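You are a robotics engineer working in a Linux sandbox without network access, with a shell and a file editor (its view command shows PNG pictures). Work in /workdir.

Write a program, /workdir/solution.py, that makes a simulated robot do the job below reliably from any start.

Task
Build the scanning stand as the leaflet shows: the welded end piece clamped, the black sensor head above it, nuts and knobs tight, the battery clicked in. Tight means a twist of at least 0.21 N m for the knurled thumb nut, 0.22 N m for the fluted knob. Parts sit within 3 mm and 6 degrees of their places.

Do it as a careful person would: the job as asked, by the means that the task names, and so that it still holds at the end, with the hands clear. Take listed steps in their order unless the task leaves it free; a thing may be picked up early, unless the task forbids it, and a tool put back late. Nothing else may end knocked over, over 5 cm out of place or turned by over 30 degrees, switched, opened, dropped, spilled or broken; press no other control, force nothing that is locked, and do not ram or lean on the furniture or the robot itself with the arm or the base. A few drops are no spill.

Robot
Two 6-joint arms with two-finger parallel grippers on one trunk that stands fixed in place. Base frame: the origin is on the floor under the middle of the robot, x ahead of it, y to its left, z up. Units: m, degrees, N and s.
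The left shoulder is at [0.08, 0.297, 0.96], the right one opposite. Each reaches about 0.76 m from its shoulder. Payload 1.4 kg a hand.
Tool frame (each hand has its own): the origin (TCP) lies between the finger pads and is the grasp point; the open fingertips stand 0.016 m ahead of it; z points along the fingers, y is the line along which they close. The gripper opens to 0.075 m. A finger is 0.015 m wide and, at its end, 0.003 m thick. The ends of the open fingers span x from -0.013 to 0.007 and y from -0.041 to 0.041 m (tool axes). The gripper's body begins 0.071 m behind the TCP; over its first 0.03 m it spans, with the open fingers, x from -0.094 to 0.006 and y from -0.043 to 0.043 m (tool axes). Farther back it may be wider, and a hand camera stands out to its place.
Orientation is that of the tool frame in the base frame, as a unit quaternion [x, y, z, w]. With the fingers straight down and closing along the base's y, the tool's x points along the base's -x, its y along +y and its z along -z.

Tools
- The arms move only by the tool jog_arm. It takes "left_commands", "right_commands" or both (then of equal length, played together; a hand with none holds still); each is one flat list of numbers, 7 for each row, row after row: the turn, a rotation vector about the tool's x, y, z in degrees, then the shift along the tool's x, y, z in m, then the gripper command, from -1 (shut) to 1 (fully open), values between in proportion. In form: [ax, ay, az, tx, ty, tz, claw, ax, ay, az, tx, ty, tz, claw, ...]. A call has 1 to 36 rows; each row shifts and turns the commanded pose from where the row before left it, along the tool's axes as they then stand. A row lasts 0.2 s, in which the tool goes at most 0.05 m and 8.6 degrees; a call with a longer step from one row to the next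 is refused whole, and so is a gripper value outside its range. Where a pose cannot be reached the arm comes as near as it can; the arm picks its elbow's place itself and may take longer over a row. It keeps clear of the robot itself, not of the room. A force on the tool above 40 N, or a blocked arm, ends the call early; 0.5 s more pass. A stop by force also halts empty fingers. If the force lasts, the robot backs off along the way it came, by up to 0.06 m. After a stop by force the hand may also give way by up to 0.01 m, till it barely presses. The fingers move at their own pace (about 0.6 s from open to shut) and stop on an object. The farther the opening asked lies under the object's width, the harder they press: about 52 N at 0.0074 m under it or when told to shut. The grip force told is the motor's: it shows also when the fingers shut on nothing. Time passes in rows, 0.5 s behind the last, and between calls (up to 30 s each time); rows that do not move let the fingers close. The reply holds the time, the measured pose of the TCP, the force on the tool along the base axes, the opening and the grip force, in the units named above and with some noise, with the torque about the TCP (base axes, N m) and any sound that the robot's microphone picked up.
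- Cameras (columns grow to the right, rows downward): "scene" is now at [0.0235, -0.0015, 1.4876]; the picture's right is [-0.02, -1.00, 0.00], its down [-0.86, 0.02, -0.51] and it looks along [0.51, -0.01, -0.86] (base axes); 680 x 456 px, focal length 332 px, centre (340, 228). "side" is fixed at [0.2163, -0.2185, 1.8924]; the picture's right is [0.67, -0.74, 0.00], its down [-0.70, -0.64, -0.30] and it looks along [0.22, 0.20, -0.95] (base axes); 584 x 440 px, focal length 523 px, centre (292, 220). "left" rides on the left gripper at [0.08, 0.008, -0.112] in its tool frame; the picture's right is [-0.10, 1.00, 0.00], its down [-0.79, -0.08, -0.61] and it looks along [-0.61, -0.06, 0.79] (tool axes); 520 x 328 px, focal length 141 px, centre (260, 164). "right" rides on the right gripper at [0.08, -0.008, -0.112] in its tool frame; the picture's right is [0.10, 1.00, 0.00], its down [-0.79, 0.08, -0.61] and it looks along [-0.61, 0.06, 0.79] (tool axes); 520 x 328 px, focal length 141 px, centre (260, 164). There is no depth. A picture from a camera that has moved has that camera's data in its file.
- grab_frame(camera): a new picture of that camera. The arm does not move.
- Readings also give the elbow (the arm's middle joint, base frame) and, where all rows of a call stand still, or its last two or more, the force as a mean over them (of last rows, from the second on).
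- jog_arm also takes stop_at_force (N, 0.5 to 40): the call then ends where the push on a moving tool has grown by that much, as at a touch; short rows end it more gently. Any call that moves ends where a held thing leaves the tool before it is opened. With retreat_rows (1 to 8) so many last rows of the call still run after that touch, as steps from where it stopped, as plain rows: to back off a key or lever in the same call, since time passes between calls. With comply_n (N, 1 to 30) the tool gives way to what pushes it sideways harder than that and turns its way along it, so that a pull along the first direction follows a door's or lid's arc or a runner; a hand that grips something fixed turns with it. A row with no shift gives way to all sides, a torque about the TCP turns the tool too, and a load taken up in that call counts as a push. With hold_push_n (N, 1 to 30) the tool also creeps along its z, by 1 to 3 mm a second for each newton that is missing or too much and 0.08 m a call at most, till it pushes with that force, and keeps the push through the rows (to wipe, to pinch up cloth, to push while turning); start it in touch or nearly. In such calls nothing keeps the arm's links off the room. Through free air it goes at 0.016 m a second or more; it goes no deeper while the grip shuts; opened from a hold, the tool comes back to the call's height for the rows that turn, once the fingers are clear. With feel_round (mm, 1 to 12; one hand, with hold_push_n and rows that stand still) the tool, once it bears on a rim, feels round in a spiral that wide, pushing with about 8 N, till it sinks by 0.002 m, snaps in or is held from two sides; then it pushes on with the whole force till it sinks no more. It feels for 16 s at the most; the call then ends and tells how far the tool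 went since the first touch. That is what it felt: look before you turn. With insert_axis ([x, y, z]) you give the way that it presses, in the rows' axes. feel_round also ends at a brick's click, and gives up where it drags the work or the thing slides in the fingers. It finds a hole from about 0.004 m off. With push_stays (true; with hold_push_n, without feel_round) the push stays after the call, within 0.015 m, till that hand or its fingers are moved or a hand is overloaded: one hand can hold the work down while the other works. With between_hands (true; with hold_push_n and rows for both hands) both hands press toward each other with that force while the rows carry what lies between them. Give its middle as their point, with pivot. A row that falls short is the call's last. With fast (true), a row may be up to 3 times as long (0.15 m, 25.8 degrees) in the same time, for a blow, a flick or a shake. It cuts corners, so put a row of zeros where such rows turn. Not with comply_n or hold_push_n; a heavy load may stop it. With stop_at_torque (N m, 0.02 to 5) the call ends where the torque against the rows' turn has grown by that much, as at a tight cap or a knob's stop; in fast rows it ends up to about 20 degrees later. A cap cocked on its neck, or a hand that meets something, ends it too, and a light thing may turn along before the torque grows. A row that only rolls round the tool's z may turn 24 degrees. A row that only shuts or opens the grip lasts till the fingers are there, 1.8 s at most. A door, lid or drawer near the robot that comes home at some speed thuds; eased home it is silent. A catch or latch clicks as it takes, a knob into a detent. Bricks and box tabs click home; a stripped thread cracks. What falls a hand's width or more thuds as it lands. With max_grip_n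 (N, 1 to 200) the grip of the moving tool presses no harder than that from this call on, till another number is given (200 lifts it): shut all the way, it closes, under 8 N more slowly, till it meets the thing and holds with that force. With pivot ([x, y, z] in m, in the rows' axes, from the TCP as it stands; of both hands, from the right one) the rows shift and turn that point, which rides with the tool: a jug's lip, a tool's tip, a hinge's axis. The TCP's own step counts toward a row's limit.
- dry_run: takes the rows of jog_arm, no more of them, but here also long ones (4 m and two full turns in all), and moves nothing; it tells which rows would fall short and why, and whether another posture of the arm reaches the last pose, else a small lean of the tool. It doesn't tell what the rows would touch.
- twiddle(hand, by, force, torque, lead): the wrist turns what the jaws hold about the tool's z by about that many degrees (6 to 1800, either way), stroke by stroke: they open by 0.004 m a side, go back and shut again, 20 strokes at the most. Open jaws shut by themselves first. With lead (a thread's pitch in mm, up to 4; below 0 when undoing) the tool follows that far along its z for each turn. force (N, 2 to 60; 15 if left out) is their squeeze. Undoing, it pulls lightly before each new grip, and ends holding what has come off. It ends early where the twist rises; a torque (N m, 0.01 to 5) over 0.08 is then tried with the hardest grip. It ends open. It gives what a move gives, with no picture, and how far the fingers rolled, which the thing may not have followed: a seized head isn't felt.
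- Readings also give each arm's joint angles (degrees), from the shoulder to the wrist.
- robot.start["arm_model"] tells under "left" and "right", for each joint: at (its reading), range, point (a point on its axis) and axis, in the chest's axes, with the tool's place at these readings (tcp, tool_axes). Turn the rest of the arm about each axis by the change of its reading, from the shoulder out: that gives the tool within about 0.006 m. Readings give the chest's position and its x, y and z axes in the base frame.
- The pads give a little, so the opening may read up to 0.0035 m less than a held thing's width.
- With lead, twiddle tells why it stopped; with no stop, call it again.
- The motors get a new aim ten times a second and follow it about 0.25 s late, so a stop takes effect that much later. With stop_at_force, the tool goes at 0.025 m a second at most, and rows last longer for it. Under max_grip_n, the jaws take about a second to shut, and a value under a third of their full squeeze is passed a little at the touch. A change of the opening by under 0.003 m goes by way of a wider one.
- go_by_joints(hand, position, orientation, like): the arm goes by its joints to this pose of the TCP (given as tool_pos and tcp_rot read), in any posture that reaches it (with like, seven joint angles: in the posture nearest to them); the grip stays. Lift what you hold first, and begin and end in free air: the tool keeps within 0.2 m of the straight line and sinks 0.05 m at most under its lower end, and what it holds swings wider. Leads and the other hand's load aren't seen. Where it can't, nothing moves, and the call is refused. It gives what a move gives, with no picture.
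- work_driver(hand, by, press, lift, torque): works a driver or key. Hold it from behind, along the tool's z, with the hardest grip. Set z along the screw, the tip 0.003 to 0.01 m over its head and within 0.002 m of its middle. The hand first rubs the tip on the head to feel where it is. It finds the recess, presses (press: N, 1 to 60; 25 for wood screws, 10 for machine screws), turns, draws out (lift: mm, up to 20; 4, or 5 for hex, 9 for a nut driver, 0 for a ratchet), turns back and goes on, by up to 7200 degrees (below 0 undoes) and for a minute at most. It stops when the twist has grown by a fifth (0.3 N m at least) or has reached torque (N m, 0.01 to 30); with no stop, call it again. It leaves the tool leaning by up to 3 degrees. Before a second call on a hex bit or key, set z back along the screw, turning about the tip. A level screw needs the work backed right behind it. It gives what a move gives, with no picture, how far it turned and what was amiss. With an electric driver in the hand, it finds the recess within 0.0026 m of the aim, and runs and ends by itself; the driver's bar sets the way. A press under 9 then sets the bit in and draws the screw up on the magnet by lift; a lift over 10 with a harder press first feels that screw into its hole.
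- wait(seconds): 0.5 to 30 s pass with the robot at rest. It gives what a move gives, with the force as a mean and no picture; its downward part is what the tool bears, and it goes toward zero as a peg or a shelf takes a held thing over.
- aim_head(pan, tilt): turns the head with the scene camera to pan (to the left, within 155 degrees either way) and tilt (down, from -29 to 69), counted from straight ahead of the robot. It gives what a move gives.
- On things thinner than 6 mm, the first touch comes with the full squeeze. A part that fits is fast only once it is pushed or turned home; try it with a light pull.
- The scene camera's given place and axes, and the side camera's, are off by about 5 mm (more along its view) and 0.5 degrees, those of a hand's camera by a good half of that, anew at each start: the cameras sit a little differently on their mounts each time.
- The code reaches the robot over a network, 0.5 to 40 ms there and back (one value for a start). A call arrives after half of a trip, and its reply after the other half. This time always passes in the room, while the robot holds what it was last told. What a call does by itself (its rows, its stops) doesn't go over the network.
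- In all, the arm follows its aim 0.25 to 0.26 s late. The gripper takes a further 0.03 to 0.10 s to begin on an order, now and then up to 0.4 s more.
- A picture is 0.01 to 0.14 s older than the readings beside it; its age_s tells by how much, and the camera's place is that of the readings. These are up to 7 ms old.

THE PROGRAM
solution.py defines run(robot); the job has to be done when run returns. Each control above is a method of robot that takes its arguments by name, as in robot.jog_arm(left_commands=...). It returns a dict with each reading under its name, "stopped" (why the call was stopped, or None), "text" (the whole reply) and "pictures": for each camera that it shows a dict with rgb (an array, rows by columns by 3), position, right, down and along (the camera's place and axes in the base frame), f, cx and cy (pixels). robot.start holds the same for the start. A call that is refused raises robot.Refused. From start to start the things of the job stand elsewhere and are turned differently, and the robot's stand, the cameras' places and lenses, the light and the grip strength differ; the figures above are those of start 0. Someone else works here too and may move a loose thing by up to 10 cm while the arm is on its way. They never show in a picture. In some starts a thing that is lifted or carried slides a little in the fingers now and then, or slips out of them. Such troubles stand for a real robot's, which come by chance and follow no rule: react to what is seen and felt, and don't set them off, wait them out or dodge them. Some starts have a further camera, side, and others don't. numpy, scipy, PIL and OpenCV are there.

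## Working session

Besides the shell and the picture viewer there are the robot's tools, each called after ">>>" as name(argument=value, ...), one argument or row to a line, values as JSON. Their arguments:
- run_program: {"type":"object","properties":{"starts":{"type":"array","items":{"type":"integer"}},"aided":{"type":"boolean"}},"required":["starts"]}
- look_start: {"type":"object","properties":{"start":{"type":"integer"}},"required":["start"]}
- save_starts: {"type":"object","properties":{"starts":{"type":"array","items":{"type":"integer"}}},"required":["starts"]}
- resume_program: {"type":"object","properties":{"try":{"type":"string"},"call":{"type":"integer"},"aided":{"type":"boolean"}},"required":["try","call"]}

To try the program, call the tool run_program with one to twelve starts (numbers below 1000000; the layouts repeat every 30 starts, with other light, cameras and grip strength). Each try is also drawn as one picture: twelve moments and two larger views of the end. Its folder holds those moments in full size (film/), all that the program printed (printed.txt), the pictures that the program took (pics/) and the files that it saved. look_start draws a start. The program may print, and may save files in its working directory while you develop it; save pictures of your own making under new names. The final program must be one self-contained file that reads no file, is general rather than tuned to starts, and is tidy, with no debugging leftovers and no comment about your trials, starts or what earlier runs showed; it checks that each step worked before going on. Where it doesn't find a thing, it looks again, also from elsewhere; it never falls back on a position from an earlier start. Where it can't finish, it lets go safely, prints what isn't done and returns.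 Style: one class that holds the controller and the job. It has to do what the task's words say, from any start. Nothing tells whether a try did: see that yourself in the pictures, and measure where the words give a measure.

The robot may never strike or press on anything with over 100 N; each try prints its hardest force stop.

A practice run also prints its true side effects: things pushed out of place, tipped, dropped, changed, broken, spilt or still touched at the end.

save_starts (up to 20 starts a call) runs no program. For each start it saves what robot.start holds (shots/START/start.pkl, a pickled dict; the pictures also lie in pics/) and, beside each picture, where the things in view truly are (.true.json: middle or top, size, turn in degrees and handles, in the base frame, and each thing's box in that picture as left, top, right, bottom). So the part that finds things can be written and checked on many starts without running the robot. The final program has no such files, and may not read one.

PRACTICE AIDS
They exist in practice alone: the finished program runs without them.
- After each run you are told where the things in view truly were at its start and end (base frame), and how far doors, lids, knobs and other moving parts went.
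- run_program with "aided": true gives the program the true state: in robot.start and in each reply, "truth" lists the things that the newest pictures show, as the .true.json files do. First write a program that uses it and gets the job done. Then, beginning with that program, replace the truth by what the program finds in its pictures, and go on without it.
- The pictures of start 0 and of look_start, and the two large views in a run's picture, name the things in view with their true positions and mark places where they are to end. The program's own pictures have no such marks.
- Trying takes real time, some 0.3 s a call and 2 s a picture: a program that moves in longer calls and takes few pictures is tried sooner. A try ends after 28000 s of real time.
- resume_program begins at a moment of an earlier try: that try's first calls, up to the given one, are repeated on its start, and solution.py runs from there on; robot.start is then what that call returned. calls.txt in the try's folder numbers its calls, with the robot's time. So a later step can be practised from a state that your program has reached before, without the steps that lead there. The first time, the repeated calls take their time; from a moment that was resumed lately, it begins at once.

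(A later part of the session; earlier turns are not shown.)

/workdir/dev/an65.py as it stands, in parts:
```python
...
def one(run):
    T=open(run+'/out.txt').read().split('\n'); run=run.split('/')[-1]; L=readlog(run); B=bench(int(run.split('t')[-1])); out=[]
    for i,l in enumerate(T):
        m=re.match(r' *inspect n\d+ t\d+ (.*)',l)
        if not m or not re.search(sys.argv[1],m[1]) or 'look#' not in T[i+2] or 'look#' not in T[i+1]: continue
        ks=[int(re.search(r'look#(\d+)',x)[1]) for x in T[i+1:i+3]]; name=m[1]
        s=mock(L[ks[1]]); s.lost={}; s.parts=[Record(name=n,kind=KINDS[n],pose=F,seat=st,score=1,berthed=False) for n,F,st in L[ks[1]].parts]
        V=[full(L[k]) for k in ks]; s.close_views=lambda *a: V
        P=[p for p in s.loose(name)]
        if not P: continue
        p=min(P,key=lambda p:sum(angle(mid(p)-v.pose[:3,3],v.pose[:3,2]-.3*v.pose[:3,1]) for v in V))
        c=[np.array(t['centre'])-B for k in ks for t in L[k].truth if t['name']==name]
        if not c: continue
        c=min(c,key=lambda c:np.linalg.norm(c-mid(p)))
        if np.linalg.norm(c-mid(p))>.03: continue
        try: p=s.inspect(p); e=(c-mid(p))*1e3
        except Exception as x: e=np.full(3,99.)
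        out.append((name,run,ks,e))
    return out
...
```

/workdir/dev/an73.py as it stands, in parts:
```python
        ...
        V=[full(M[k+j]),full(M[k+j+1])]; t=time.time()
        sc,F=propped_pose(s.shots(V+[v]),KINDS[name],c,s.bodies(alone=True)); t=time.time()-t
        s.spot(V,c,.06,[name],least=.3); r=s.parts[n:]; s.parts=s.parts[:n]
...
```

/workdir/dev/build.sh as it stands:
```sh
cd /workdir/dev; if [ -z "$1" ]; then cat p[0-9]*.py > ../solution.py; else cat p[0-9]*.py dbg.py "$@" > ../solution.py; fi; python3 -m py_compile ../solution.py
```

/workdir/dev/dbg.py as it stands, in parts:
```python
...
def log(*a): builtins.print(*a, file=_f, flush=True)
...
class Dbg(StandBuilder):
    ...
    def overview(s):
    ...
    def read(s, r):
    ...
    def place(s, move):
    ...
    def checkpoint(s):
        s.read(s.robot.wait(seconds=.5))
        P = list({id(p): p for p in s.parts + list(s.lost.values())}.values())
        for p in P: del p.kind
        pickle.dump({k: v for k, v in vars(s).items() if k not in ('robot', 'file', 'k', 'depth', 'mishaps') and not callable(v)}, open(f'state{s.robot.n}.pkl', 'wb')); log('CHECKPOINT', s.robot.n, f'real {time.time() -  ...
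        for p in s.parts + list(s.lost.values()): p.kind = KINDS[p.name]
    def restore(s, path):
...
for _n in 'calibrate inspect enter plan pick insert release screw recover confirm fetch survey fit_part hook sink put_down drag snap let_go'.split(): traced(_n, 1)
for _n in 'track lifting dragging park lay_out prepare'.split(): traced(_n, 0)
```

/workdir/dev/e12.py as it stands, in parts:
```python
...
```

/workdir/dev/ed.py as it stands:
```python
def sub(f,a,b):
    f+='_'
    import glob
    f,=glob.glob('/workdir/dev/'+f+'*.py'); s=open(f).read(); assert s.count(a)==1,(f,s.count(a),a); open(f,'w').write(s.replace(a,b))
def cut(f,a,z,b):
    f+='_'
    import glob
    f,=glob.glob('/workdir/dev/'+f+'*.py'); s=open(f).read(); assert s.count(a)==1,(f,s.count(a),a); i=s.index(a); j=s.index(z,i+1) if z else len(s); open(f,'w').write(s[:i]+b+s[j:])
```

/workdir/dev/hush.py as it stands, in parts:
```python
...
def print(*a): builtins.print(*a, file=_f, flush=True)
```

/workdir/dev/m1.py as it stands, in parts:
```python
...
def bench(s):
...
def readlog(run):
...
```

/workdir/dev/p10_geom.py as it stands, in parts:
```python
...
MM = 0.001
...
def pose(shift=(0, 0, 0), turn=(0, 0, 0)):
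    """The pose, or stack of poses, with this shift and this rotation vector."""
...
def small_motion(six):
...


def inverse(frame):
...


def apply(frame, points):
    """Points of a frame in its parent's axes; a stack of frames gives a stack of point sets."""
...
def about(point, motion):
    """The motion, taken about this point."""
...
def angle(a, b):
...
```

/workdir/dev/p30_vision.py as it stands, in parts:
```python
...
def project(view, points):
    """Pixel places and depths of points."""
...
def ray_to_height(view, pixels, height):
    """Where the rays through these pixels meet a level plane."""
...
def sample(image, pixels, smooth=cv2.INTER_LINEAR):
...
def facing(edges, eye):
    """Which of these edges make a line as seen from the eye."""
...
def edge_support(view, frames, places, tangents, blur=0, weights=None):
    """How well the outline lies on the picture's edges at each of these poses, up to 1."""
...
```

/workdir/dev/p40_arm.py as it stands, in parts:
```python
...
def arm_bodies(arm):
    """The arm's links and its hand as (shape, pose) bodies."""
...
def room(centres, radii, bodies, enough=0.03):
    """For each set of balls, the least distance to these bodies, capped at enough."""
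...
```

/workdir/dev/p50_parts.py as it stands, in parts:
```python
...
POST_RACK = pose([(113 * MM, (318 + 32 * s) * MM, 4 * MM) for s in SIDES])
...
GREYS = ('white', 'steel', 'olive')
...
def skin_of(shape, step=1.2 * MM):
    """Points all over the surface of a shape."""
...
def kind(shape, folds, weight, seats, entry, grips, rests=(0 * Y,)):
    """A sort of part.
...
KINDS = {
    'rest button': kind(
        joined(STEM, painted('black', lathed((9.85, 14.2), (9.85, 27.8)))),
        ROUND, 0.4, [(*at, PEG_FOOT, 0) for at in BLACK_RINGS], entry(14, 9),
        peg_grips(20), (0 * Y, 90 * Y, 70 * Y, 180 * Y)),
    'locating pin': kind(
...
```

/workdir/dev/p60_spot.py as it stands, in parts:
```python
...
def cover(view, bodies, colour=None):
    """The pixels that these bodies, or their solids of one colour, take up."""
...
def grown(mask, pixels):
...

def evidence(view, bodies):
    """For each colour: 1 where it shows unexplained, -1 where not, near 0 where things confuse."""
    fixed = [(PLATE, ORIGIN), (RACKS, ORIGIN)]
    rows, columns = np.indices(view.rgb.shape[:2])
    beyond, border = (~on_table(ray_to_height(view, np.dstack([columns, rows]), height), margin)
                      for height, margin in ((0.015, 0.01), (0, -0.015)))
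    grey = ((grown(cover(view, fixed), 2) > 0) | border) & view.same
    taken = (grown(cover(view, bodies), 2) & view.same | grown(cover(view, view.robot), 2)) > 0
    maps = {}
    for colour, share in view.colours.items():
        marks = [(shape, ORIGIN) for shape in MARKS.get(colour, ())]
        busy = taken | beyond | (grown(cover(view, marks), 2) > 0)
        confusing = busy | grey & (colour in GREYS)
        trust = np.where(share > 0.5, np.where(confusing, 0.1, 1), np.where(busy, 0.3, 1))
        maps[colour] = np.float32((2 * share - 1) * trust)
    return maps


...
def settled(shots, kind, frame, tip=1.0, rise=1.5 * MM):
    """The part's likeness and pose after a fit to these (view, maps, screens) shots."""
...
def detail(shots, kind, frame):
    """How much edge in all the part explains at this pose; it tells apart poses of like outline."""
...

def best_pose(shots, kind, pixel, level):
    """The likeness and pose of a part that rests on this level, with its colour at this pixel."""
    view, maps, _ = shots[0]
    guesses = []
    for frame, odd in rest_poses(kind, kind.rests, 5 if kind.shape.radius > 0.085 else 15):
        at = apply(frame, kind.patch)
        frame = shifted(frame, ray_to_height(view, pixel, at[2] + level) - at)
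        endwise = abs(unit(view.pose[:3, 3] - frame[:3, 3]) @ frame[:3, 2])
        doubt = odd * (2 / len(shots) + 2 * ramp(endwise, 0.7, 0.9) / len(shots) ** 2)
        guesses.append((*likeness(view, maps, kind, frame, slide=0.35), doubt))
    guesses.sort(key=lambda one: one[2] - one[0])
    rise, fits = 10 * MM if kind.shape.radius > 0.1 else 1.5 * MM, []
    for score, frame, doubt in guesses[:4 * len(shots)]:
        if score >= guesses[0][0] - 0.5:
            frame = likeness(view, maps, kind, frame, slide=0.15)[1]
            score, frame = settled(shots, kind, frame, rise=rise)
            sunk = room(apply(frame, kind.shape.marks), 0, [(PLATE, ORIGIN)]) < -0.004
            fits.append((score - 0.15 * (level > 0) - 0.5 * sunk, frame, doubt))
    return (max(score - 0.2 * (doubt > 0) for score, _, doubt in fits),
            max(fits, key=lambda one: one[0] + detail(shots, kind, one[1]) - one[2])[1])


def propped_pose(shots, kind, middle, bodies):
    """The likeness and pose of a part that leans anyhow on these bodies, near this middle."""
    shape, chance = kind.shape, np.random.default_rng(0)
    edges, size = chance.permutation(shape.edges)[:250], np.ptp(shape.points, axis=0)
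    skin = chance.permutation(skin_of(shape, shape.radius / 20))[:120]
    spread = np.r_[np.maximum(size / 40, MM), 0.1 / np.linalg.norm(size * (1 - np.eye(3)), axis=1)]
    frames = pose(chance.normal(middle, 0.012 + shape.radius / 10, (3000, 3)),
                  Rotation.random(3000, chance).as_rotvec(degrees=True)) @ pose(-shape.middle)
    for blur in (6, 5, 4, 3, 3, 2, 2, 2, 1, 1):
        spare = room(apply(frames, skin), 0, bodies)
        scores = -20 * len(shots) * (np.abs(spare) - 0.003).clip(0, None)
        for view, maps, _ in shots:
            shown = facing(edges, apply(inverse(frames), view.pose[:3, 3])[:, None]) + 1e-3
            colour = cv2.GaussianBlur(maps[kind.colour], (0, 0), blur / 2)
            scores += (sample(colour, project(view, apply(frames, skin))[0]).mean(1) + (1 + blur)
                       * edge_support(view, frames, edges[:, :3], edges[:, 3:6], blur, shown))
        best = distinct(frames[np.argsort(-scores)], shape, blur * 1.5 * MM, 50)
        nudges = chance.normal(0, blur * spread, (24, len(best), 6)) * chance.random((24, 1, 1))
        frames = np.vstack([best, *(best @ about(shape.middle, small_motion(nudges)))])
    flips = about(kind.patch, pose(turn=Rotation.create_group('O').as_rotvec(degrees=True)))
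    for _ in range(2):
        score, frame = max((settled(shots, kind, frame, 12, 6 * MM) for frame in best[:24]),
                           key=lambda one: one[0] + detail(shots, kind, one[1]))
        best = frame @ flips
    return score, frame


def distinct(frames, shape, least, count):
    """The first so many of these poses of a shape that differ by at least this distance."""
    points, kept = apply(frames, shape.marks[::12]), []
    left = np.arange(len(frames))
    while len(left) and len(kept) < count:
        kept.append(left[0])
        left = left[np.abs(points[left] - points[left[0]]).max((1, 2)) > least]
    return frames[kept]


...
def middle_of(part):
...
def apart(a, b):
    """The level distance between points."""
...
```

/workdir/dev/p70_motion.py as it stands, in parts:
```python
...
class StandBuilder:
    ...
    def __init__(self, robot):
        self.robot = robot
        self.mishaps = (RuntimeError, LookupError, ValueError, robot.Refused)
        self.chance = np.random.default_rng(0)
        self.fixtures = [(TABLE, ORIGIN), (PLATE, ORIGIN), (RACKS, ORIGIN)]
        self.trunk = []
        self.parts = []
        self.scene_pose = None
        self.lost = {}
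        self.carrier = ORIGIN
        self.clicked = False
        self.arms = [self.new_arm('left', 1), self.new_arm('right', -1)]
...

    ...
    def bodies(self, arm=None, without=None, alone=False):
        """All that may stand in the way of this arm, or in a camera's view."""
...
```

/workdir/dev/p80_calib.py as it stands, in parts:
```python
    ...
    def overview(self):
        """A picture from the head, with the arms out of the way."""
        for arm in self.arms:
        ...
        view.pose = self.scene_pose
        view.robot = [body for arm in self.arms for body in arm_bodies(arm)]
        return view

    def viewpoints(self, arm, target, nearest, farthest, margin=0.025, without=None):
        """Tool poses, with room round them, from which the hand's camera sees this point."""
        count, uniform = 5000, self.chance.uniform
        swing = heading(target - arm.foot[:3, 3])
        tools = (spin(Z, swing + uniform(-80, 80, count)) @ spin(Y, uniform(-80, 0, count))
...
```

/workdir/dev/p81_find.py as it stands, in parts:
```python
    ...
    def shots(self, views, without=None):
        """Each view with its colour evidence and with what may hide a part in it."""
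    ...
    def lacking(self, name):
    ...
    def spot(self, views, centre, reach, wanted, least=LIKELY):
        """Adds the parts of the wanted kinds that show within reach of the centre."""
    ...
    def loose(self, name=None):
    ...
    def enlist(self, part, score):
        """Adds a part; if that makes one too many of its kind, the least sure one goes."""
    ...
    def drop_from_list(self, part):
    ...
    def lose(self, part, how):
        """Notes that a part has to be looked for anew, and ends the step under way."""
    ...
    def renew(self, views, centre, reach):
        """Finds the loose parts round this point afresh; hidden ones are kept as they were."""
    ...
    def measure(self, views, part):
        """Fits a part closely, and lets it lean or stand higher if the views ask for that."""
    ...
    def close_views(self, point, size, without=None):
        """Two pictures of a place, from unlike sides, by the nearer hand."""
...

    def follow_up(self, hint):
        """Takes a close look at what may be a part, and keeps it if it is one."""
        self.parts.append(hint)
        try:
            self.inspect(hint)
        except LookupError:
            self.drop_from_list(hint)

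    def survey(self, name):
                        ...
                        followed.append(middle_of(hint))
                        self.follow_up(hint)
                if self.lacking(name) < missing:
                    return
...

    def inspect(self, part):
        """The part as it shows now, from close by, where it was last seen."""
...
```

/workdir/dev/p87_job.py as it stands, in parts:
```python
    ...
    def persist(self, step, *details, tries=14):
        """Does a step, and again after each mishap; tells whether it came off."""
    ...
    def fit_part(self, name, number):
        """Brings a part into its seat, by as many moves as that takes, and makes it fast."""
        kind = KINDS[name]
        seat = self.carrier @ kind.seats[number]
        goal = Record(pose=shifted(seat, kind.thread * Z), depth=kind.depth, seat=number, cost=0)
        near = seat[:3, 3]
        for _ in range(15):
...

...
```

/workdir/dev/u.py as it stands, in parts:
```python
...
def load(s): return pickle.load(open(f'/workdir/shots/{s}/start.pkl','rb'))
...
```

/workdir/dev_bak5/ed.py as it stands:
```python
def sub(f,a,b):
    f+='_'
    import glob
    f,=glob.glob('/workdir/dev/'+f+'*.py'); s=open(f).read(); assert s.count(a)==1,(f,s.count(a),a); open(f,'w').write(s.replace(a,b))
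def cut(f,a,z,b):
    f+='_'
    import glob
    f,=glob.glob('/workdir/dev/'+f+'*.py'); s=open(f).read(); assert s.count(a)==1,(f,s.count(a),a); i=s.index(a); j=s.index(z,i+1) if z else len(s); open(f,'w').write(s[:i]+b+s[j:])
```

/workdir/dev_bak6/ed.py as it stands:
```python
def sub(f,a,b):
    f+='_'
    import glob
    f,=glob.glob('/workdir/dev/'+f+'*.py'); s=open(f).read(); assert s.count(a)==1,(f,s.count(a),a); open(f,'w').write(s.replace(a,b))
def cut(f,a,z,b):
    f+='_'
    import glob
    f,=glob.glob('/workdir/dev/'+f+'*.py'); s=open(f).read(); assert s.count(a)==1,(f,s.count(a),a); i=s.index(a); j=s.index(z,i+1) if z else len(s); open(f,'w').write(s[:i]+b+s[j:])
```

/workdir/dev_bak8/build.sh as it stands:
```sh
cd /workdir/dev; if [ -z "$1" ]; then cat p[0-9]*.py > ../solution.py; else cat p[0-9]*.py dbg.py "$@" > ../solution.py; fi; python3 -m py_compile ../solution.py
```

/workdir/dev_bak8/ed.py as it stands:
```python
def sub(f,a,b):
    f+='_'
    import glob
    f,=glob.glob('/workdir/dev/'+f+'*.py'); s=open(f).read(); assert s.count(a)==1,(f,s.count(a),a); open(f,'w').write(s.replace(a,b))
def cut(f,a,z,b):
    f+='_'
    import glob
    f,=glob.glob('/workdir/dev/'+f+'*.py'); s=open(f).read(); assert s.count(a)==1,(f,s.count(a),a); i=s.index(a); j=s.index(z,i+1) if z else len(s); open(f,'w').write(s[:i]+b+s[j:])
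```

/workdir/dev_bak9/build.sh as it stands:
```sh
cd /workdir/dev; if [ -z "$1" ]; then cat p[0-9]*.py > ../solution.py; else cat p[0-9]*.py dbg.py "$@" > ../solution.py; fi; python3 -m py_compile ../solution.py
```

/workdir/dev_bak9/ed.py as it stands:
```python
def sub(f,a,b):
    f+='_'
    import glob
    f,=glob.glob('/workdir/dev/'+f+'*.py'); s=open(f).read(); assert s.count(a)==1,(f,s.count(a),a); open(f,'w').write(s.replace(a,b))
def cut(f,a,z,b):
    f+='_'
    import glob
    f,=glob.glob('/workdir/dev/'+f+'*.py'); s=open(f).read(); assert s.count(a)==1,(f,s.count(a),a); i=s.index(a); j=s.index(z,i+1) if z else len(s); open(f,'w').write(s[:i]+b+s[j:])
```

View /workdir/v/a.png

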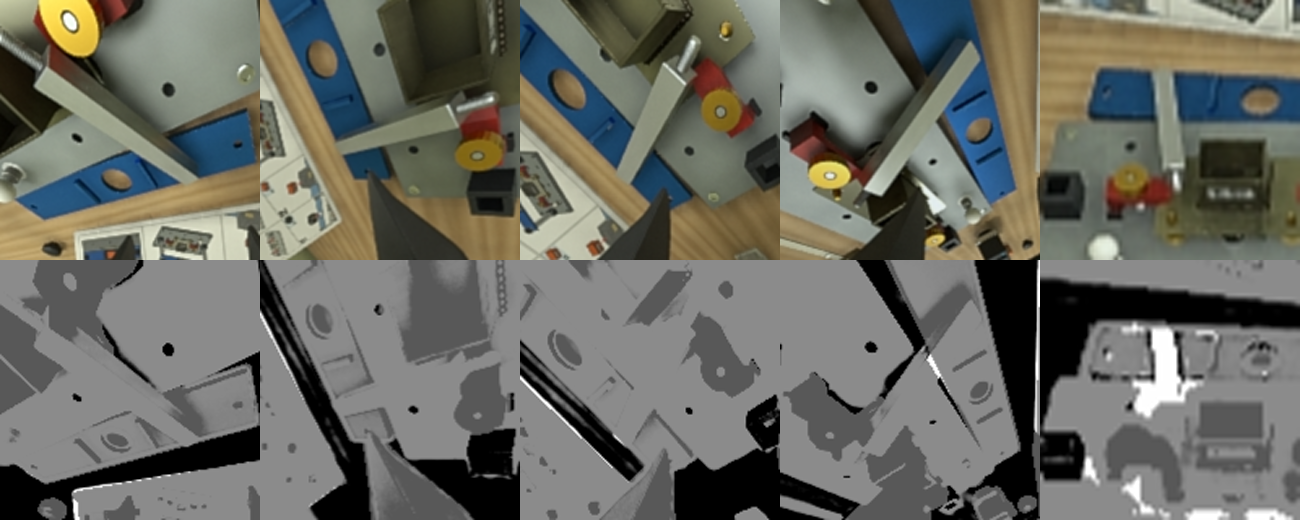

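```bash
cd /workdir/dev; cat > /tmp/e.py <<'E'
from ed import *
cut('p60','def propped_pose(','def distinct(','''def rough_likeness(shots, kind, frames, bodies, blur, count):
    """Like likeness, for many poses at once, from so many points; the part must touch a body."""
    chance = np.random.default_rng(0)
    edges = chance.permutation(kind.shape.edges)[:2 * count]
    points = apply(frames, chance.choice(skin_of(kind.shape, kind.shape.radius / 20), count))
    scores = -20 * len(shots) * (np.abs(room(points, 0, bodies)) - blur * 2 * MM).clip(0, None)
    for view, maps, _ in shots:
        shown = facing(edges, apply(inverse(frames), view.pose[:3, 3])[:, None]) + 1e-3
        colour = cv2.GaussianBlur(maps[kind.colour], (0, 0), blur / 3)
        scores += (sample(colour, project(view, points)[0]).mean(1) + (1 + blur)
                   * edge_support(view, frames, edges[:, :3], edges[:, 3:6], blur, shown))
    return scores


def propped_pose(shots, kind, middle, bodies):
    """The likeness and pose of a part that leans anyhow, where the first shot shows this point."""
    shape, chance, view = kind.shape, np.random.default_rng(0), shots[0][0]
    size, count = np.ptp(shape.points, axis=0), 30000
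    spread = np.r_[np.maximum(size / 40, MM), 0.1 / np.linalg.norm(size * (1 - np.eye(3)), axis=1)]
    places = ray_to_height(view, project(view, middle)[0], chance.uniform(0.005, 0.09, (count, 1)))
    frames = pose(chance.normal(places, 0.004 + shape.radius / 5),
                  Rotation.random(count, chance).as_rotvec(degrees=True)) @ pose(-shape.middle)
    frames = frames[np.argsort(-rough_likeness(shots, kind, frames, bodies, 6, 12))[:3000]]
    for blur in (5, 4, 4, 3, 3, 2, 2, 2, 1, 1):
        order = np.argsort(-rough_likeness(shots, kind, frames, bodies, blur, 120))
        best = distinct(frames[order], shape, blur * (MM + shape.radius / 40), 50)
        nudges = chance.normal(0, blur * spread, (24, len(best), 6)) * chance.random((24, 1, 1))
        frames = np.vstack([best, *(best @ about(shape.middle, small_motion(nudges)))])
    flips = about(kind.patch, pose(turn=Rotation.create_group('O').as_rotvec(degrees=True)))
    for _ in range(2):
        score, frame = max((settled(shots, kind, frame, 12, 6 * MM) for frame in best[:24]),
                           key=lambda one: one[0] + detail(shots, kind, one[1]))
        best = frame @ flips
    return score, frame


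''')
sub('p60',"""    for score, frame, doubt in guesses[:4 * len(shots)]:
        if score >= guesses[0][0] - 0.5:
""","""    for rank, (score, frame, doubt) in enumerate(guesses):
        upended = kind.round and abs(frame[2, 2]) > 0.99 and len(shots) > 1
        if (rank < 4 * len(shots) or upended) and score >= guesses[0][0] - 0.5:
""")
E
PYTHONPATH=. python3 /tmp/e.py; sed -i 's/s.shots(V+\[v\])/s.shots([v]+V)/' an73.py; OMP_NUM_THREADS=1 /usr/bin/time -f %MkB python3 an73.py | cut -c1-120
```

```text
bash: /usr/bin/time: No such file or directory
```

```bash
cd /workdir/dev; echo "import resource; print(resource.getrusage(0).ru_maxrss)" >> an73.py; OMP_NUM_THREADS=1 python3 an73.py | cut -c1-110
```

```text
square post true [array([-106.,  514.,   86.]), array([ 68.,  62.,  40.])] hints [(array([  15.,   47.,  108.]
  propped 1.16 close 1.10 [ 68.  62.  40.] tilt 74 17.2s | rest []
  propped 1.11 close 1.02 [ 68.  63.  41.] tilt 74 17.0s | rest []
fluted knob true [] hints [(array([-128.,  -58.,   11.]), np.float64(1.95))]
  propped 1.74 close 1.73 [-126.  -58.   11.] tilt 179 11.6s | rest [(array([-126.,  -58.,   11.]), 180, np.fl
  propped 1.79 close 1.80 [-126.  -58.   11.] tilt 180 10.9s | rest [(array([-126.,  -58.,   11.]), 180, np.fl
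battery true [] hints [(array([-105.,  -63.,   14.]), np.float64(1.55))]
  propped 0.57 close 0.00 [-104.  -63.   25.] tilt 63 10.7s | rest []
  propped 1.34 close 1.26 [-108.  -64.   19.] tilt 158 16.1s | rest [(array([-111.,  -71.,   14.]), 0, np.floa
fluted knob true [] hints [(array([-142.,    8.,   11.]), np.float64(1.83))]
  propped 1.12 close 0.90 [-138.    8.   12.] tilt 173 13.8s | rest [(array([-138.,    8.,   12.]), 178, np.fl
  propped 0.80 close 0.37 [-139.    9.   11.] tilt 172 13.4s | rest []
square post true [array([  19.,  269.,    9.]), array([ 68.,  62.,  40.])] hints [(array([  20.,  272.,    9.]
  propped 1.51 close 1.52 [  20.  271.    9.] tilt 90 14.4s | rest [(array([  19.,  270.,    9.]), 90, np.floa
  propped 1.27 close 1.34 [  22.  279.    9.] tilt 90 15.5s | rest [(array([  18.,  269.,    9.]), 90, np.floa
black sensor head true [array([-205.,  -31.,   26.])] hints [(array([-219.,  -23.,   40.]), np.float64(1.14))]
  propped 1.03 close 0.84 [-204.  -30.   26.] tilt 92 16.2s | rest [(array([-206.,  -20.,   40.]), 178, np.flo
  propped 1.20 close 1.11 [-205.  -31.   26.] tilt 92 14.1s | rest [(array([-198.,  -26.,   26.]), 91, np.floa
487156
```

```bash
cd /workdir/dev; cat > /tmp/e.py <<'E'
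from ed import *
sub('p60',"""        score, frame = max((settled(shots, kind, frame, 12, 6 * MM) for frame in best[:24]),
                           key=lambda one: one[0] + detail(shots, kind, one[1]))
""","""        score, frame = likeliest(shots, kind, [settled(shots, kind, frame, 12, 6 * MM)
                                               for frame in best[:24]])
""")
sub('p60','def best_pose(','''def likeliest(shots, kind, guesses):
    """The best of these (likeness, pose) guesses; in doubt, the part is upright."""
    return max(guesses, key=lambda one: one[0] + detail(shots, kind, one[1]) + 0.12 * one[1][2, 2])


def best_pose(''')
cut('p81','    def inspect(self, part):',None,'''    def guesses(self, views, part, hinted_by):
        """Likenesses and poses of a part near its last place, as found afresh in these views."""
        middle = middle_of(part)
        self.renew(views, middle, 0.06)
        if self.lacking(part.name):
            self.spot(views[::-1], middle, 0.05, [part.name], least=0.5)
        fresh = min((one for one in self.loose(part.name) if apart(middle_of(one), middle) < 0.04),
                    key=lambda one: apart(middle_of(one), middle), default=None)
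        self.drop_from_list(fresh)
        guesses = [settled(self.shots(views), part.kind, fresh.pose)] if fresh else []
        if hinted_by and part.name in self.lost:
            frame = propped_pose(self.shots([hinted_by, *views]), part.kind, middle,
                                 self.bodies(alone=True))[1]
            score, frame = settled(self.shots(views), part.kind, frame)
            guesses += [(score - 0.15, frame)] * int(score > 0.85)
        return guesses

    def inspect(self, part, hinted_by=None):
        """The part as it shows now, from close by, where it was last seen."""
        views = self.close_views(middle_of(part) + 0.01 * Z, part.kind.shape.radius, part)
        score, frame = settled(self.shots(views, part), part.kind, part.pose)
        if not part.berthed or score < 0.45:
            self.drop_from_list(part)
            guesses = self.guesses(views, part, hinted_by) + [(score, frame)] * int(score > 0.55)
            if not guesses:
                self.lose(part, 'is not where it was')
            score, frame = likeliest(self.shots(views), part.kind, guesses)
            part.berthed = False
            self.enlist(part, score + 1)
        part.pose = frame
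        self.measure(views, part)
        if not self.lacking(part.name):
            self.lost.pop(part.name, None)
        return part
''')
sub('p81',"def follow_up(self, hint):","def follow_up(self, hint, view):")
sub('p81','"""Takes a close look at what may be a part, and keeps it if it is one."""','"""Takes a close look at what may be a part in this view, and keeps it if it is one."""')
sub('p81',"            self.inspect(hint)\n","            self.inspect(hint, view)\n")
sub('p81',"self.follow_up(hint)\n","self.follow_up(hint, None if hint.berthed else view)\n")
sub('p80','''"""A picture from the head, with the arms out of the way."""''','''"""A picture from the head, with the arms out of the way, compared with the last one."""''')
sub('p80',"""for body in arm_bodies(arm)]
        return view
""","""for body in arm_bodies(arm)]
        tones = np.log(cv2.GaussianBlur(view.rgb, (0, 0), 0.7) / view.floor + 1)
        if self.last_tones is not None:
            view.same = np.abs(tones - self.last_tones).max(2) < 0.08
        self.last_tones = tones
        return view
""")
sub('p70',"        self.scene_pose = None\n","        self.scene_pose = None\n        self.last_tones = None\n")
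E
PYTHONPATH=. python3 /tmp/e.py; sed -n '/def survey/,/nowhere/p' p81_find.py
```

```text
    def survey(self, name):
        """Looks for a missing part with the head, then with the hands where least has been seen."""
        spots = corners_of(np.arange(-0.21, 0.36, 0.02), np.arange(-0.6, 0.61, 0.02), (0.02,))
        spots[:, 2] += ground_height(spots)
        spots = spots[on_table(spots, 0)
                      & ~hidden(self.scene_pose[:3, 3], spots, self.fixtures[3:], 0)]
        doubt, missing = np.ones(len(spots)), self.lacking(name)
        last_seen = [self.lost[name]] if name in self.lost else []
        for part in last_seen:
            doubt[apart(spots, middle_of(part)) < 0.12] = 6
        views, centre, reach, followed = [self.overview()], 0.1 * X, 0.64, []
        for _ in range(16):
            for view in views:
                known = len(self.parts)
                self.spot([view], centre, reach, [name], least=0.25)
                self.parts, hints = self.parts[:known], self.parts[known:] + last_seen
                for hint in sorted(hints, key=lambda one: not one.berthed):
                    if self.lacking(name) == missing and all(
                            apart(middle_of(hint), one) > 0.025 for one in followed):
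                        followed.append(middle_of(hint))
                        self.follow_up(hint, None if hint.berthed else view)
                if self.lacking(name) < missing:
                    return
                doubt[in_picture(view, project(view, spots)[0]) & (apart(spots, centre) < reach)
                      & ~hidden(view.pose[:3, 3], spots, self.bodies(alone=True) + view.robot,
                                0.004)] *= 0.15
            centre = spots[np.argmax((apart(spots[:, None], spots) < 0.08) @ doubt)]
            doubt[apart(spots, centre) < 0.08] *= 0.3
            views, reach = [], 0.2
            with suppress(LookupError):
                views = self.close_views(centre, 0.06)
        raise LookupError(f'a {name} is nowhere to be seen')
```

```bash
cd /workdir/dev; cat > /tmp/e.py <<'E'
from ed import *
sub('p80','''"""A picture from the head, with the arms out of the way, compared with the last one."""''','''"""A picture from the head, with the arms out of the way."""''')
cut('p80',"        tones = np.log(","        return view\n","")
sub('p70',"        self.last_tones = None\n","        self.before = None\n")
sub('p81',"""0.1 * X, 0.64, []
""","""0.1 * X, 0.64, []
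        if self.before:
            views[0].same = unchanged(views[0], self.before)
""")
sub('p60',"def evidence(",'''def unchanged(*views):
    """Which pixels are alike in two pictures from the same place."""
    a, b = (np.log(cv2.GaussianBlur(view.rgb, (0, 0), 0.7) / view.floor + 1) for view in views)
    return np.abs(a - b).max(2) < 0.08


def evidence(''')
sub('p87','''        """Brings a part into its seat, by as many moves as that takes, and makes it fast."""
''','''        """Brings a part into its seat, by as many moves as that takes, and makes it fast.

        A grey part that falls on the grey plate shows only against a picture taken before.
        """
''')
sub('p87',"""                continue
            part = self.inspect(min""","""                continue
            self.before = self.overview() if kind.colour in GREYS else None
            part = self.inspect(min""")
E
PYTHONPATH=. python3 /tmp/e.py
sed -i "s/if k not in ('robot', 'file', 'k', 'depth', 'mishaps')/if k not in ('robot', 'file', 'k', 'depth', 'mishaps', 'before')/" dbg.py
sed -i "s/for _n in 'track lifting dragging park lay_out prepare'/for _n in 'track lifting dragging park lay_out prepare guesses'/" dbg.py
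cat > e15.py <<'E'
BENCH=np.array([.482,.1,.74])
class Over(BaseException): pass
def run(robot):
    s=Dbg(robot); s.restore('/workdir/runs/036_start64/state871.pkl'); v=s.overview()
    with open('/workdir/runs/036_start64/log.pkl','rb') as f:
        for _ in range(87): d=pickle.load(f)
    m=grown(cover(v,[(KINDS['square post'].shape,F) for F in (pose((.149,.081,.017),(64,-48,-68)),POST_RACK[1])]),4)>0
    v.rgb[m]=cv2.imdecode(d['png'],1)[m]; s.before=v
    def capped(*a):
        if s.robot.t>2100: raise Over
        s.checkpoint(); s.fit_part(*a)
    try: log('END',s.persist(capped,'square post',0,tries=6),s.robot.t)
    except Over: log('OVER')
    except Exception: log(traceback.format_exc())
E
sh build.sh e15.py; (OMP_NUM_THREADS=1 python3 an65.py . 036_start6 > /tmp/an65.txt 2>&1 &)
```

```text
(no output)
```

>>> resume_program(
  try="036_start64",
  call=871,
  aided=true,
)

```text
start 64: the program ran to its end; ended at 1923 s after 272 calls; force stops 0; side effects: none; picture: runs/040_start64/film.png
truly, at the start (base frame, m): rest button middle [0.373, 0.277, 0.754], turned -63.0 degrees; rest button middle [0.269, 0.492, 0.754], turned 139.0 degrees; rest button middle [0.272, 0.115, 0.754], turned 56.0 degrees; locating pin middle [0.28, 0.232, 0.761], turned -67.0 degrees; locating pin middle [0.512, 0.561, 0.761], turned 64.0 degrees; reference target middle [0.332, 0.215, 0.768], turned -69.0 degrees; reference target middle [0.517, 0.515, 0.768], turned 101.0 degrees; welded end piece middle [0.382, -0.203, 0.761], turned 2.0 degrees; strap clamp middle [0.463, 0.475, 0.754], turned -90.0 degrees; strap clamp middle [0.673, 0.46, 0.746], turned -100.0 degrees; square post middle [0.595, 0.45, 0.83], turned -90.0 degrees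; square post middle [0.595, 0.386, 0.83], turned -90.0 degrees; sensor bridge middle [0.61, 0.087, 0.748], turned 87.0 degrees; black sensor head middle [0.526, -0.181, 0.78], turned 85.0 degrees; knurled thumb nut middle [0.456, 0.338, 0.748], turned 76.0 degrees; knurled thumb nut middle [0.495, 0.406, 0.748], turned 104.0 degrees
truly, at the end (base frame, m): locating pin middle [0.455, 0.05, 0.768], turned 83.0 degrees; locating pin middle [0.455, 0.15, 0.768], turned -102.0 degrees; reference target middle [0.544, 0.0, 0.776], turned -173.0 degrees; reference target middle [0.42, 0.2, 0.776], turned 175.0 degrees; welded end piece middle [0.482, 0.099, 0.797], turned -90.0 degrees; strap clamp middle [0.482, 0.018, 0.775], turned -89.0 degrees; strap clamp middle [0.482, 0.18, 0.775], turned 90.0 degrees; square post middle [0.376, 0.614, 0.826], turned -90.0 degrees; square post middle [0.482, -0.048, 0.848], turned -90.0 degrees; sensor bridge middle [0.61, 0.087, 0.748], turned 86.0 degrees; black sensor head middle [0.526, -0.181, 0.78], turned 85.0 degrees; knurled thumb nut middle [0.482, 0.016, 0.797], turned 134.0 degrees; knurled thumb nut middle [0.482, 0.184, 0.797], turned 94.0 degrees; fluted knob middle [0.601, -0.36, 0.751], turned -7.0 degrees; fluted knob middle [0.691, -0.138, 0.751], turned 150.0 degrees; sensor battery middle [0.53, -0.305, 0.754], turned -55.0 degrees
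Mishap: the square post does not go into its seat.
Mishap: the square post is not where it was.
```

```bash
cd /workdir/dev; grep -v "look#\|^ *b \|weight" $(ls -d /workdir/runs/040*)/out.txt | cut -c1-190 | head -70; cat /tmp/an65.txt
```

```text
scene#0
CHECKPOINT 875 real 5 cpu 2
fit_part n875 t1548 square post 0
  survey n875 t1548 square post
    scene#1
    inspect n876 t1548 square post R
      guesses -> 0.9355 [149.0  80.9  17.1  10.4 -73.8   8.2]
      measured square post [149.0  80.9  17.1  10.5 -73.8   8.2] 1.9 true-mine [ 0.2 -0.4 -0.3] yaw -78.0
      inspect -> square post
  scene#4
  inspect n885 t1581 square post
    measured square post [148.8  81.2  16.4  10.7 -73.5   8.0] 2.1 true-mine [ 0.3 -0.5  0.1] yaw -78.0
    inspect -> square post
  plan n891 t1590 square post target[   0.0 -148.0   22.0    0.0    0.0    0.0] seat 0
    plan -> left grip[  -0.6    0.0  100.8   -0.0 -126.0   -0.0] -> [  0.0 148.0  22.0   0.0   0.0  90.0] seat None c0.0 q[ 15.5  54.2 -11.2 -23.3 -51.2  66.0]
  pick n891 t1590 square post left grip[  -0.6    0.0  100.8   -0.0 -126.0   -0.0] -> [  0.0 148.0  22.0   0.0   0.0  90.0] seat None c0.0 q[ 15.5  54.2 -11.2 -23.3 -51.2  66.0]
    track -> found 0.87/237 amt [ 0.3  0.0  0.5 -0.0  1.1 -0.1]
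    track -> found 0.83/205 amt [ 0.1 -0.1  0.2  0.2 -0.7  0.0]
  place n899 t1601 gap 17.6 force [-0.4  0.2 -3.1] hold err [-0.5 -0.0 -0.9  0.0 -0.2 -0.0]
  hold found 0.88/164 amt [ 0.2 -0.3 -0.0  0.2  0.1] > [146.8 -66.6  26.2  63.3 -46.4 -69.2] -3.1
  hold found 0.76/160 amt [ 0.2 -0.3  0.3 -0.6 -0.5] > [-0.1  1.1 37.3  1.1 -0.5  0.1] -0.6
  insert n903 t1608 left [  0.0 148.0  22.0   0.0   0.0  90.0]
    enter n903 t1608 left [  0.0 148.0  22.0   0.0   0.0  90.0]
      hook n903 t1608 left [  0.0 148.0  52.0   0.0   0.0  90.0]
        hold found 0.77/158 amt [ 1.0 -0.0 -0.1  0.8 -0.1] > [ 3.0 -3.8 33.5 -4.3 -3.5  0.0] 0.3
        hook -> True
      sink n908 t1613 left [  0.0 148.0  22.0   0.0   0.0  90.0]
    hold found 0.74/148 amt [-0.3 -0.1  0.1 -0.3  0.1] > [ 0.6 -5.2 25.1 -1.4  0.0  1.4] 2.5
    enter n923 t1629 left [  0.2 147.9  22.0   0.0   0.0  90.0]
      hook n923 t1629 left [  0.2 147.9  52.0   0.0   0.0  90.0]
        hold found 0.77/149 amt [ 1.2 -0.2 -0.2 -1.2 -0.2] > [ 4.2 -0.1 28.9 -2.0 -3.7  0.0] -0.3
        hook -> True
      sink n928 t1634 left [  0.2 147.9  22.0   0.0   0.0  90.0]
    hold found 0.76/149 amt [-0.0  0.0  0.1 -0.0  0.1] > [-1.0 -3.3 23.0 -1.4 -0.2  1.3] 2.1
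    enter n943 t1650 left [  0.7 148.5  22.0   0.0   0.0  90.0]
      hook n943 t1650 left [  0.7 148.5  52.0   0.0   0.0  90.0]
        hold found 0.82/159 amt [ 1.2 -0.0  0.0  0.9  0.0] > [ 4.0  1.4 35.1  2.9 -4.0 -0.2] -0.3
        hook -> True
      sink n948 t1655 left [  0.7 148.5  22.0   0.0   0.0  90.0]
    hold found 0.77/148 amt [-0.4 -0.1  0.1 -0.3  0.2] > [ 0.8  1.3 22.9 -0.9 -0.0  1.0] 3.1
    enter n964 t1673 left [ -0.1 148.6  22.0   0.0   0.0  90.0]
      hook n964 t1673 left [ -0.1 148.6  52.0   0.0   0.0  90.0]
        hold found 0.81/157 amt [ 0.8 -0.1  0.0  0.6  0.0] > [ 2.8  0.9 35.0  3.0 -3.8 -0.1] -1.9
        hook -> True
      sink n969 t1678 left [ -0.1 148.6  22.0   0.0   0.0  90.0]
    hold found 0.76/148 amt [-0.2 -0.0  0.1 -0.2  0.0] > [-0.7  1.3 22.8 -0.9 -0.1  0.7] 2.9
    enter n985 t1695 left [ -0.3 147.1  22.0   0.0   0.0  90.0]
      hook n985 t1695 left [ -0.3 147.1  52.0   0.0   0.0  90.0]
        hold found 0.77/158 amt [ 0.1 -0.0 -0.2  0.1 -0.2] > [ 4.2  0.8 36.7  3.3 -4.1  0.3] 0.4
        hook -> True
      sink n990 t1700 left [ -0.3 147.1  22.0   0.0   0.0  90.0]
    hold found 0.77/148 amt [-0.0  0.2 -0.0 -0.0 -0.1] > [-1.1 -1.4 23.0 -1.4  0.3  0.3] 2.6
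    enter n1006 t1717 left [ -0.2 149.4  22.0   0.0   0.0  90.0]
      hook n1006 t1717 left [ -0.2 149.4  52.0   0.0   0.0  90.0]
        hold found 0.79/159 amt [-1.4 -0.0  0.1 -1.1  0.2] > [ 0.3  6.9 32.8  4.8 -3.5 -0.1] -1.3
        hook -> True
      sink n1011 t1722 left [ -0.2 149.4  22.0   0.0   0.0  90.0]
    hold found 0.76/149 amt [-0.2  0.0  0.2 -0.2  0.2] > [-0.7  3.1 22.3 -1.5  0.5  0.8] 2.8
    RAISED insert RuntimeError('the square post does not go into its seat') 
recover n1027 t1739 
  put_down n1028 t1741 left
    place n1028 t1741 gap 17.5 force [-0.4  0.8 -3.6] hold err [-6.4 -0.4  4.2  0.3 -1.8 -0.1]
    hold found 0.81/163 amt [-0.8  0.4 -0.1 -0.6 -0.5] > [ -3.0 301.3  63.3   0.3   0.7  91.2] -3.6
    RAISED put_down RuntimeError('the left arm does not reach so far') 
  put_down n1031 t1745 left
    place n1031 t1745 gap 17.5 force [-0.3  0.7 -3.1] hold err [-7.4 -0.2  3.5  0.2 -3.0 -0.4]
    hold found 0.76/159 amt [ 1.4  0.3 -0.3  1.0 -0.4] > [ -2.8 294.7  94.8  -1.2   2.4  90.9] -3.1
    RAISED put_down RuntimeError('the left arm does not reach so far') 
  put_down n1034 t1747 left
    place n1034 t1747 gap 17.5 force [-1.8  0.4 -4.5] hold err [-5.7 -0.0  4.8 -0.0 -0.9 -0.6]
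rest button 39 [-0.3 -0.2 -0.0] [ 0.5  0.6  0.6]
locating pin 11 [-0.2 -0.3 -0.2] [ 0.2  0.6  0.8]
welded end piece 9 [ 0.1  0.6 -1.1] [ 0.8  0.4  0.4]
strap clamp 29 [-0.2 -0.4 -0.2] [ 0.6  0.8  0.9]
knurled thumb nut 12 [-0.0 -0.6 -0.5] [ 0.3  0.6  0.7]
reference target 11 [ 0.0  0.2 -0.4] [ 0.4  0.3  0.6]
square post 15 [-0.1 -0.1 -0.9] [ 0.3  0.6  1.2]
sensor bridge 4 [-0.6  0.1  1.9] [ 0.5  0.4  0.8]
black sensor head 6 [-0.3 -0.1 -0.6] [ 0.5  0.6  0.3]
rest button 036_start63 [50, 51] [ 99.0  99.0  99.0]
```

```bash
cd /workdir/dev; f=/workdir/runs/040_start64/out.txt; sed -n '/enter n903/,/enter n923/p' $f | cut -c1-120; grep -v "look#\|^ *b \|weight\|hook\|sink" $f | sed -n '/put_down n1034/,$p' | cut -c1-130; cat > /tmp/a.py <<'E'
exec(open('m1.py').read())
for k,l in enumerate(readlog('040_start64')):
    for n,F in l.held:
        c=apply(F,KINDS[n].shape.middle); t=min((t for t in l.truth if t['name']==n),key=lambda t:np.linalg.norm(np.array(t['centre'])-bench(64)-c))
        print(k,(np.array(t['centre'])-bench(64))*1e3,t['tilt'],t['yaw'],'mine',c*1e3,round(angle(F[:3,2],Z)))
E
PYTHONPATH=.:$PYTHONPATH python3 /tmp/a.py | head -12
```

```text
    enter n903 t1608 left [  0.0 148.0  22.0   0.0   0.0  90.0]
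      hook n903 t1608 left [  0.0 148.0  52.0   0.0   0.0  90.0]
        weight 1.4
        look#11 l [ 0.3  0.5 -0.3  0.1 -0.1  0.1]
        hold found 0.77/158 amt [ 1.0 -0.0 -0.1  0.8 -0.1] > [ 3.0 -3.8 33.5 -4.3 -3.5  0.0] 0.3
        b [-0.0  0.0 -2.5] > [ 1.7 -0.3 25.0 -3.0 -3.5 -0.3] 2.6
        hook -> True
      sink n908 t1613 left [  0.0 148.0  22.0   0.0   0.0  90.0]
        b [-0.0  0.0 -3.5] > [ 0.8  0.2 24.1 -1.4 -0.0  1.1] 3.5
        b [-0.7 -0.0 -3.5] > [ 0.8  0.3 24.2 -1.4  0.1  0.9] 3.9
        b [ 1.2 -0.7 -3.5] > [ 1.4 -0.3 24.5 -1.6  0.1  0.3] 3.7
        b [-2.1  0.2 -3.5] > [-0.3  0.6 23.5 -1.1  0.8 -0.1] 3.4
        b [-2.0 -2.0 -3.5] > [-1.3 -2.9 24.9 -2.0  0.9  0.2] 3.7
        b [ 1.6  2.6 -3.5] > [ 0.5 -1.7 24.0 -1.1  0.0  2.1] 4.6
        b [ 0.2  3.0 -3.5] > [ 0.3  0.8 23.7 -0.1 -0.1  1.2] 3.1
        b [ 0.1 -3.0 -3.5] > [ 0.0 -7.1 25.5 -2.9  0.7  2.9] 5.0
        b [ 0.1  3.0 -3.5] > [ 0.4 -4.8 23.8 -1.8  0.4  2.3] 3.9
        b [-0.6  2.9 -3.5] > [ 0.8 -4.8 23.8 -1.5  0.4  2.8] 4.7
        b [-0.5  3.0 -3.5] > [ 0.2 -4.3 23.9 -1.5  0.6  3.0] 3.2
      b [-0.0 -0.0 -2.5] > [ 0.1 -5.9 25.3 -1.6  0.1  1.5] 2.5
    look#12 l [ 0.3  0.1 -0.1 -0.0 -0.1 -0.1]
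    hold found 0.74/148 amt [-0.3 -0.1  0.1 -0.3  0.1] > [ 0.6 -5.2 25.1 -1.4  0.0  1.4] 2.5
    enter n923 t1629 left [  0.2 147.9  22.0   0.0   0.0  90.0]
  put_down n1034 t1747 left
    place n1034 t1747 gap 17.5 force [-1.8  0.4 -4.5] hold err [-5.7 -0.0  4.8 -0.0 -0.9 -0.6]
    hold found 0.78/161 amt [-0.2  0.7 -0.3 -0.1 -0.7] > [ -2.8 295.5 100.3  -0.8   2.4  90.9] -4.5
    RAISED put_down RuntimeError('the left arm does not reach so far') 
  let_go n1036 t1748 left
    !! n1037 stopped in row 1 (left hand): the force on the tool changed by as much as was asked; the commanded pose now lies on t
    release n1037 t1749 left
CHECKPOINT 1043 real 178 cpu 33
fit_part n1043 t1755 square post 0
  scene#26
  inspect n1046 t1762 square post
    RAISED inspect LookupError('the square post is not where it was') 
recover n1052 t1773 
CHECKPOINT 1055 real 190 cpu 35
fit_part n1055 t1777 square post 0
  survey n1055 t1777 square post
    scene#29
    inspect n1058 t1783 square post R
      guesses -> 1.851 [ 63.9 189.7   8.0 -89.7  52.2  89.5] 1.689 [ 63.9 189.8   7.9 -89.7  52.1  89.4]
      measured square post [ 63.9 189.8   8.0 -89.7  52.2  89.4] 2.9 true-mine [-0.3 -0.6  0.4] yaw -152.0
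      inspect -> square post
  scene#32
  inspect n1067 t1808 square post
    guesses -> 1.497 [ 63.5 189.4   8.4 -89.3  53.2  90.3]
    measured square post [ 63.5 189.4   8.4 -89.3  53.2  90.3] 2.5 true-mine [ 0.0 -0.3 -0.2] yaw -152.0
    inspect -> square post
  plan n1073 t1816 square post target[   0.0 -148.0   22.0    0.0    0.0    0.0] seat 0
  fetch n1073 t1816 square post
    lifting -> left grip[-12.5   0.0 109.4   0.0  93.4   0.0] -> [140.9 489.9  -0.0   0.0  -0.0 -22.5] seat None c1.4 q[  43.1   6
    lifting -> left grip[-12.5   0.0 109.4   0.0  93.4   0.0] -> [-103.3 -450.3   -0.0   -0.0    0.0  -90.0] seat None c1.4 q[ -55
    pick n1073 t1816 square post left grip[-12.5   0.0 109.4   0.0  93.4   0.0] -> [-103.3 -450.3   -0.0   -0.0    0.0  -90.0] sea
      track -> found 0.92/231 amt [-0.2  0.1  0.3 -1.5  1.1 -0.0]
      track -> found 0.96/208 amt [ 0.5 -1.1  1.6 -0.5 -0.3 -0.0]
    place n1082 t1843 gap 17.4 force [ 0.0 -0.7 -3.9] hold err [-0.2  0.0 -0.4  0.0  0.1  0.0]
    hold found 0.97/155 amt [ 0.6  0.2 -0.1  0.1  0.2] > [ 167.2  636.7   48.6   27.0 -111.3 -110.4] -3.9
    hold found 0.93/157 amt [ 0.1 -0.1  0.2 -0.6  0.0] > [-4.2 -1.9 12.7 -0.6  0.2 -0.5] 1.1
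    release n1090 t1859 left
  scene#39
  inspect n1097 t1872 square post
    measured square post [-101.7 -450.7    1.4   -0.1    0.1   89.6] 1.9 true-mine [-0.3 -0.5 -1.9] yaw -91.0
    inspect -> square post
  plan n1103 t1879 square post target[   0.0 -148.0   22.0    0.0    0.0    0.0] seat 0
    plan -> right grip[ -0.9   0.0  99.5   0.0 153.0   0.0] -> [  -0.0 -148.0   22.0    0.0    0.0    0.0] seat 0 c0.0 q[ 33.5  38
  pick n1103 t1879 square post right grip[ -0.9   0.0  99.5   0.0 153.0   0.0] -> [  -0.0 -148.0   22.0    0.0    0.0    0.0] seat
    track -> found 0.84/256 amt [ 0.1 -0.1 -0.1  0.0 -0.1 -0.1]
    track -> found 0.93/226 amt [ 0.3  0.2 -0.6  0.0 -0.3 -0.0]
  place n1113 t1892 gap 17.5 force [ 0.1 -0.1 -2.5] hold err [ 3.7  0.0  0.4 -0.0  0.6  0.0]
  hold found 0.99/144 amt [-0.2  0.1  0.8  0.3 -0.3] > [-102.2 -305.3   19.3   -1.7    0.8   -0.4] -2.5
  hold found 0.97/146 amt [-0.1  0.0 -0.0  0.2  0.1] > [-4.7  2.5 40.5 -0.0  0.7  0.5] 0.0
  insert n1117 t1896 right [  -0.0 -148.0   22.0    0.0    0.0    0.0]
    enter n1117 t1896 right [  -0.0 -148.0   22.0    0.0    0.0    0.0]
        hold found 0.90/145 amt [-0.0  0.1  0.1 -0.0 -0.1] > [ 0.8  3.0 34.6  3.7 -3.5 -0.2] 0.0
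    hold found 0.90/102 amt [-0.2  0.0 -0.5  0.8  0.2] > [-0.6 -0.1  0.4  0.4  1.0  0.1] 2.4
  release n1139 t1918 right
  confirm n1142 t1923 right square post
    sitting square post True score 0.95 found 0.92/217 [-2.6 -0.2 -0.7 -0.1  1.9 -0.6] true-mine [ 0.0 -0.0 -0.5] yaw -90.0
END True 1922.8
9 [ 67.00  63.00  73.00] 73 -78.0 mine [ 66.44  62.68  74.06] 73
10 [ -1.00 145.00 150.00] 3 0.0 mine [ -1.04 147.53 151.67] 1
11 [ -3.00 150.00 146.00] 8 0.0 mine [ -2.28 151.44 141.30] 5
12 [   0.00  143.00  138.00] 5 1.0 mine [   0.61  144.64  133.69] 2
13 [ -3.00 149.00 144.00] 8 0.0 mine [ -1.86 151.63 142.82] 5
14 [ -2.00 145.00 138.00] 6 1.0 mine [ -1.39 146.82 131.53] 1
15 [ -3.00 143.00 150.00] 4 0.0 mine [ -1.98 146.11 143.07] 5
16 [   0.00  149.00  138.00] 5 1.0 mine [   0.66  150.28  131.47] 1
17 [ -4.00 143.00 149.00] 4 0.0 mine [ -2.90 145.21 143.11] 5
18 [ -1.00 149.00 138.00] 4 1.0 mine [ -0.83 150.44 131.39] 1
19 [ -3.00 142.00 151.00] 4 0.0 mine [ -1.94 143.84 144.79] 5
20 [ -1.00 148.00 138.00] 5 0.0 mine [ -0.61 148.76 131.50] 1
```

```bash
cd /workdir/dev; grep -n -A4 "look#50 " /workdir/runs/036_start63/out.txt | cut -c1-140; sh build.sh e12.py
```

```text
92:      look#50 l [ 0.4 -0.5  1.7  0.1 -0.2 -0.2]
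93-      look#51 l
94-      RAISED inspect LookupError('the rest button is not where it was') 
95-    look#52 l
96-    look#53 l
```

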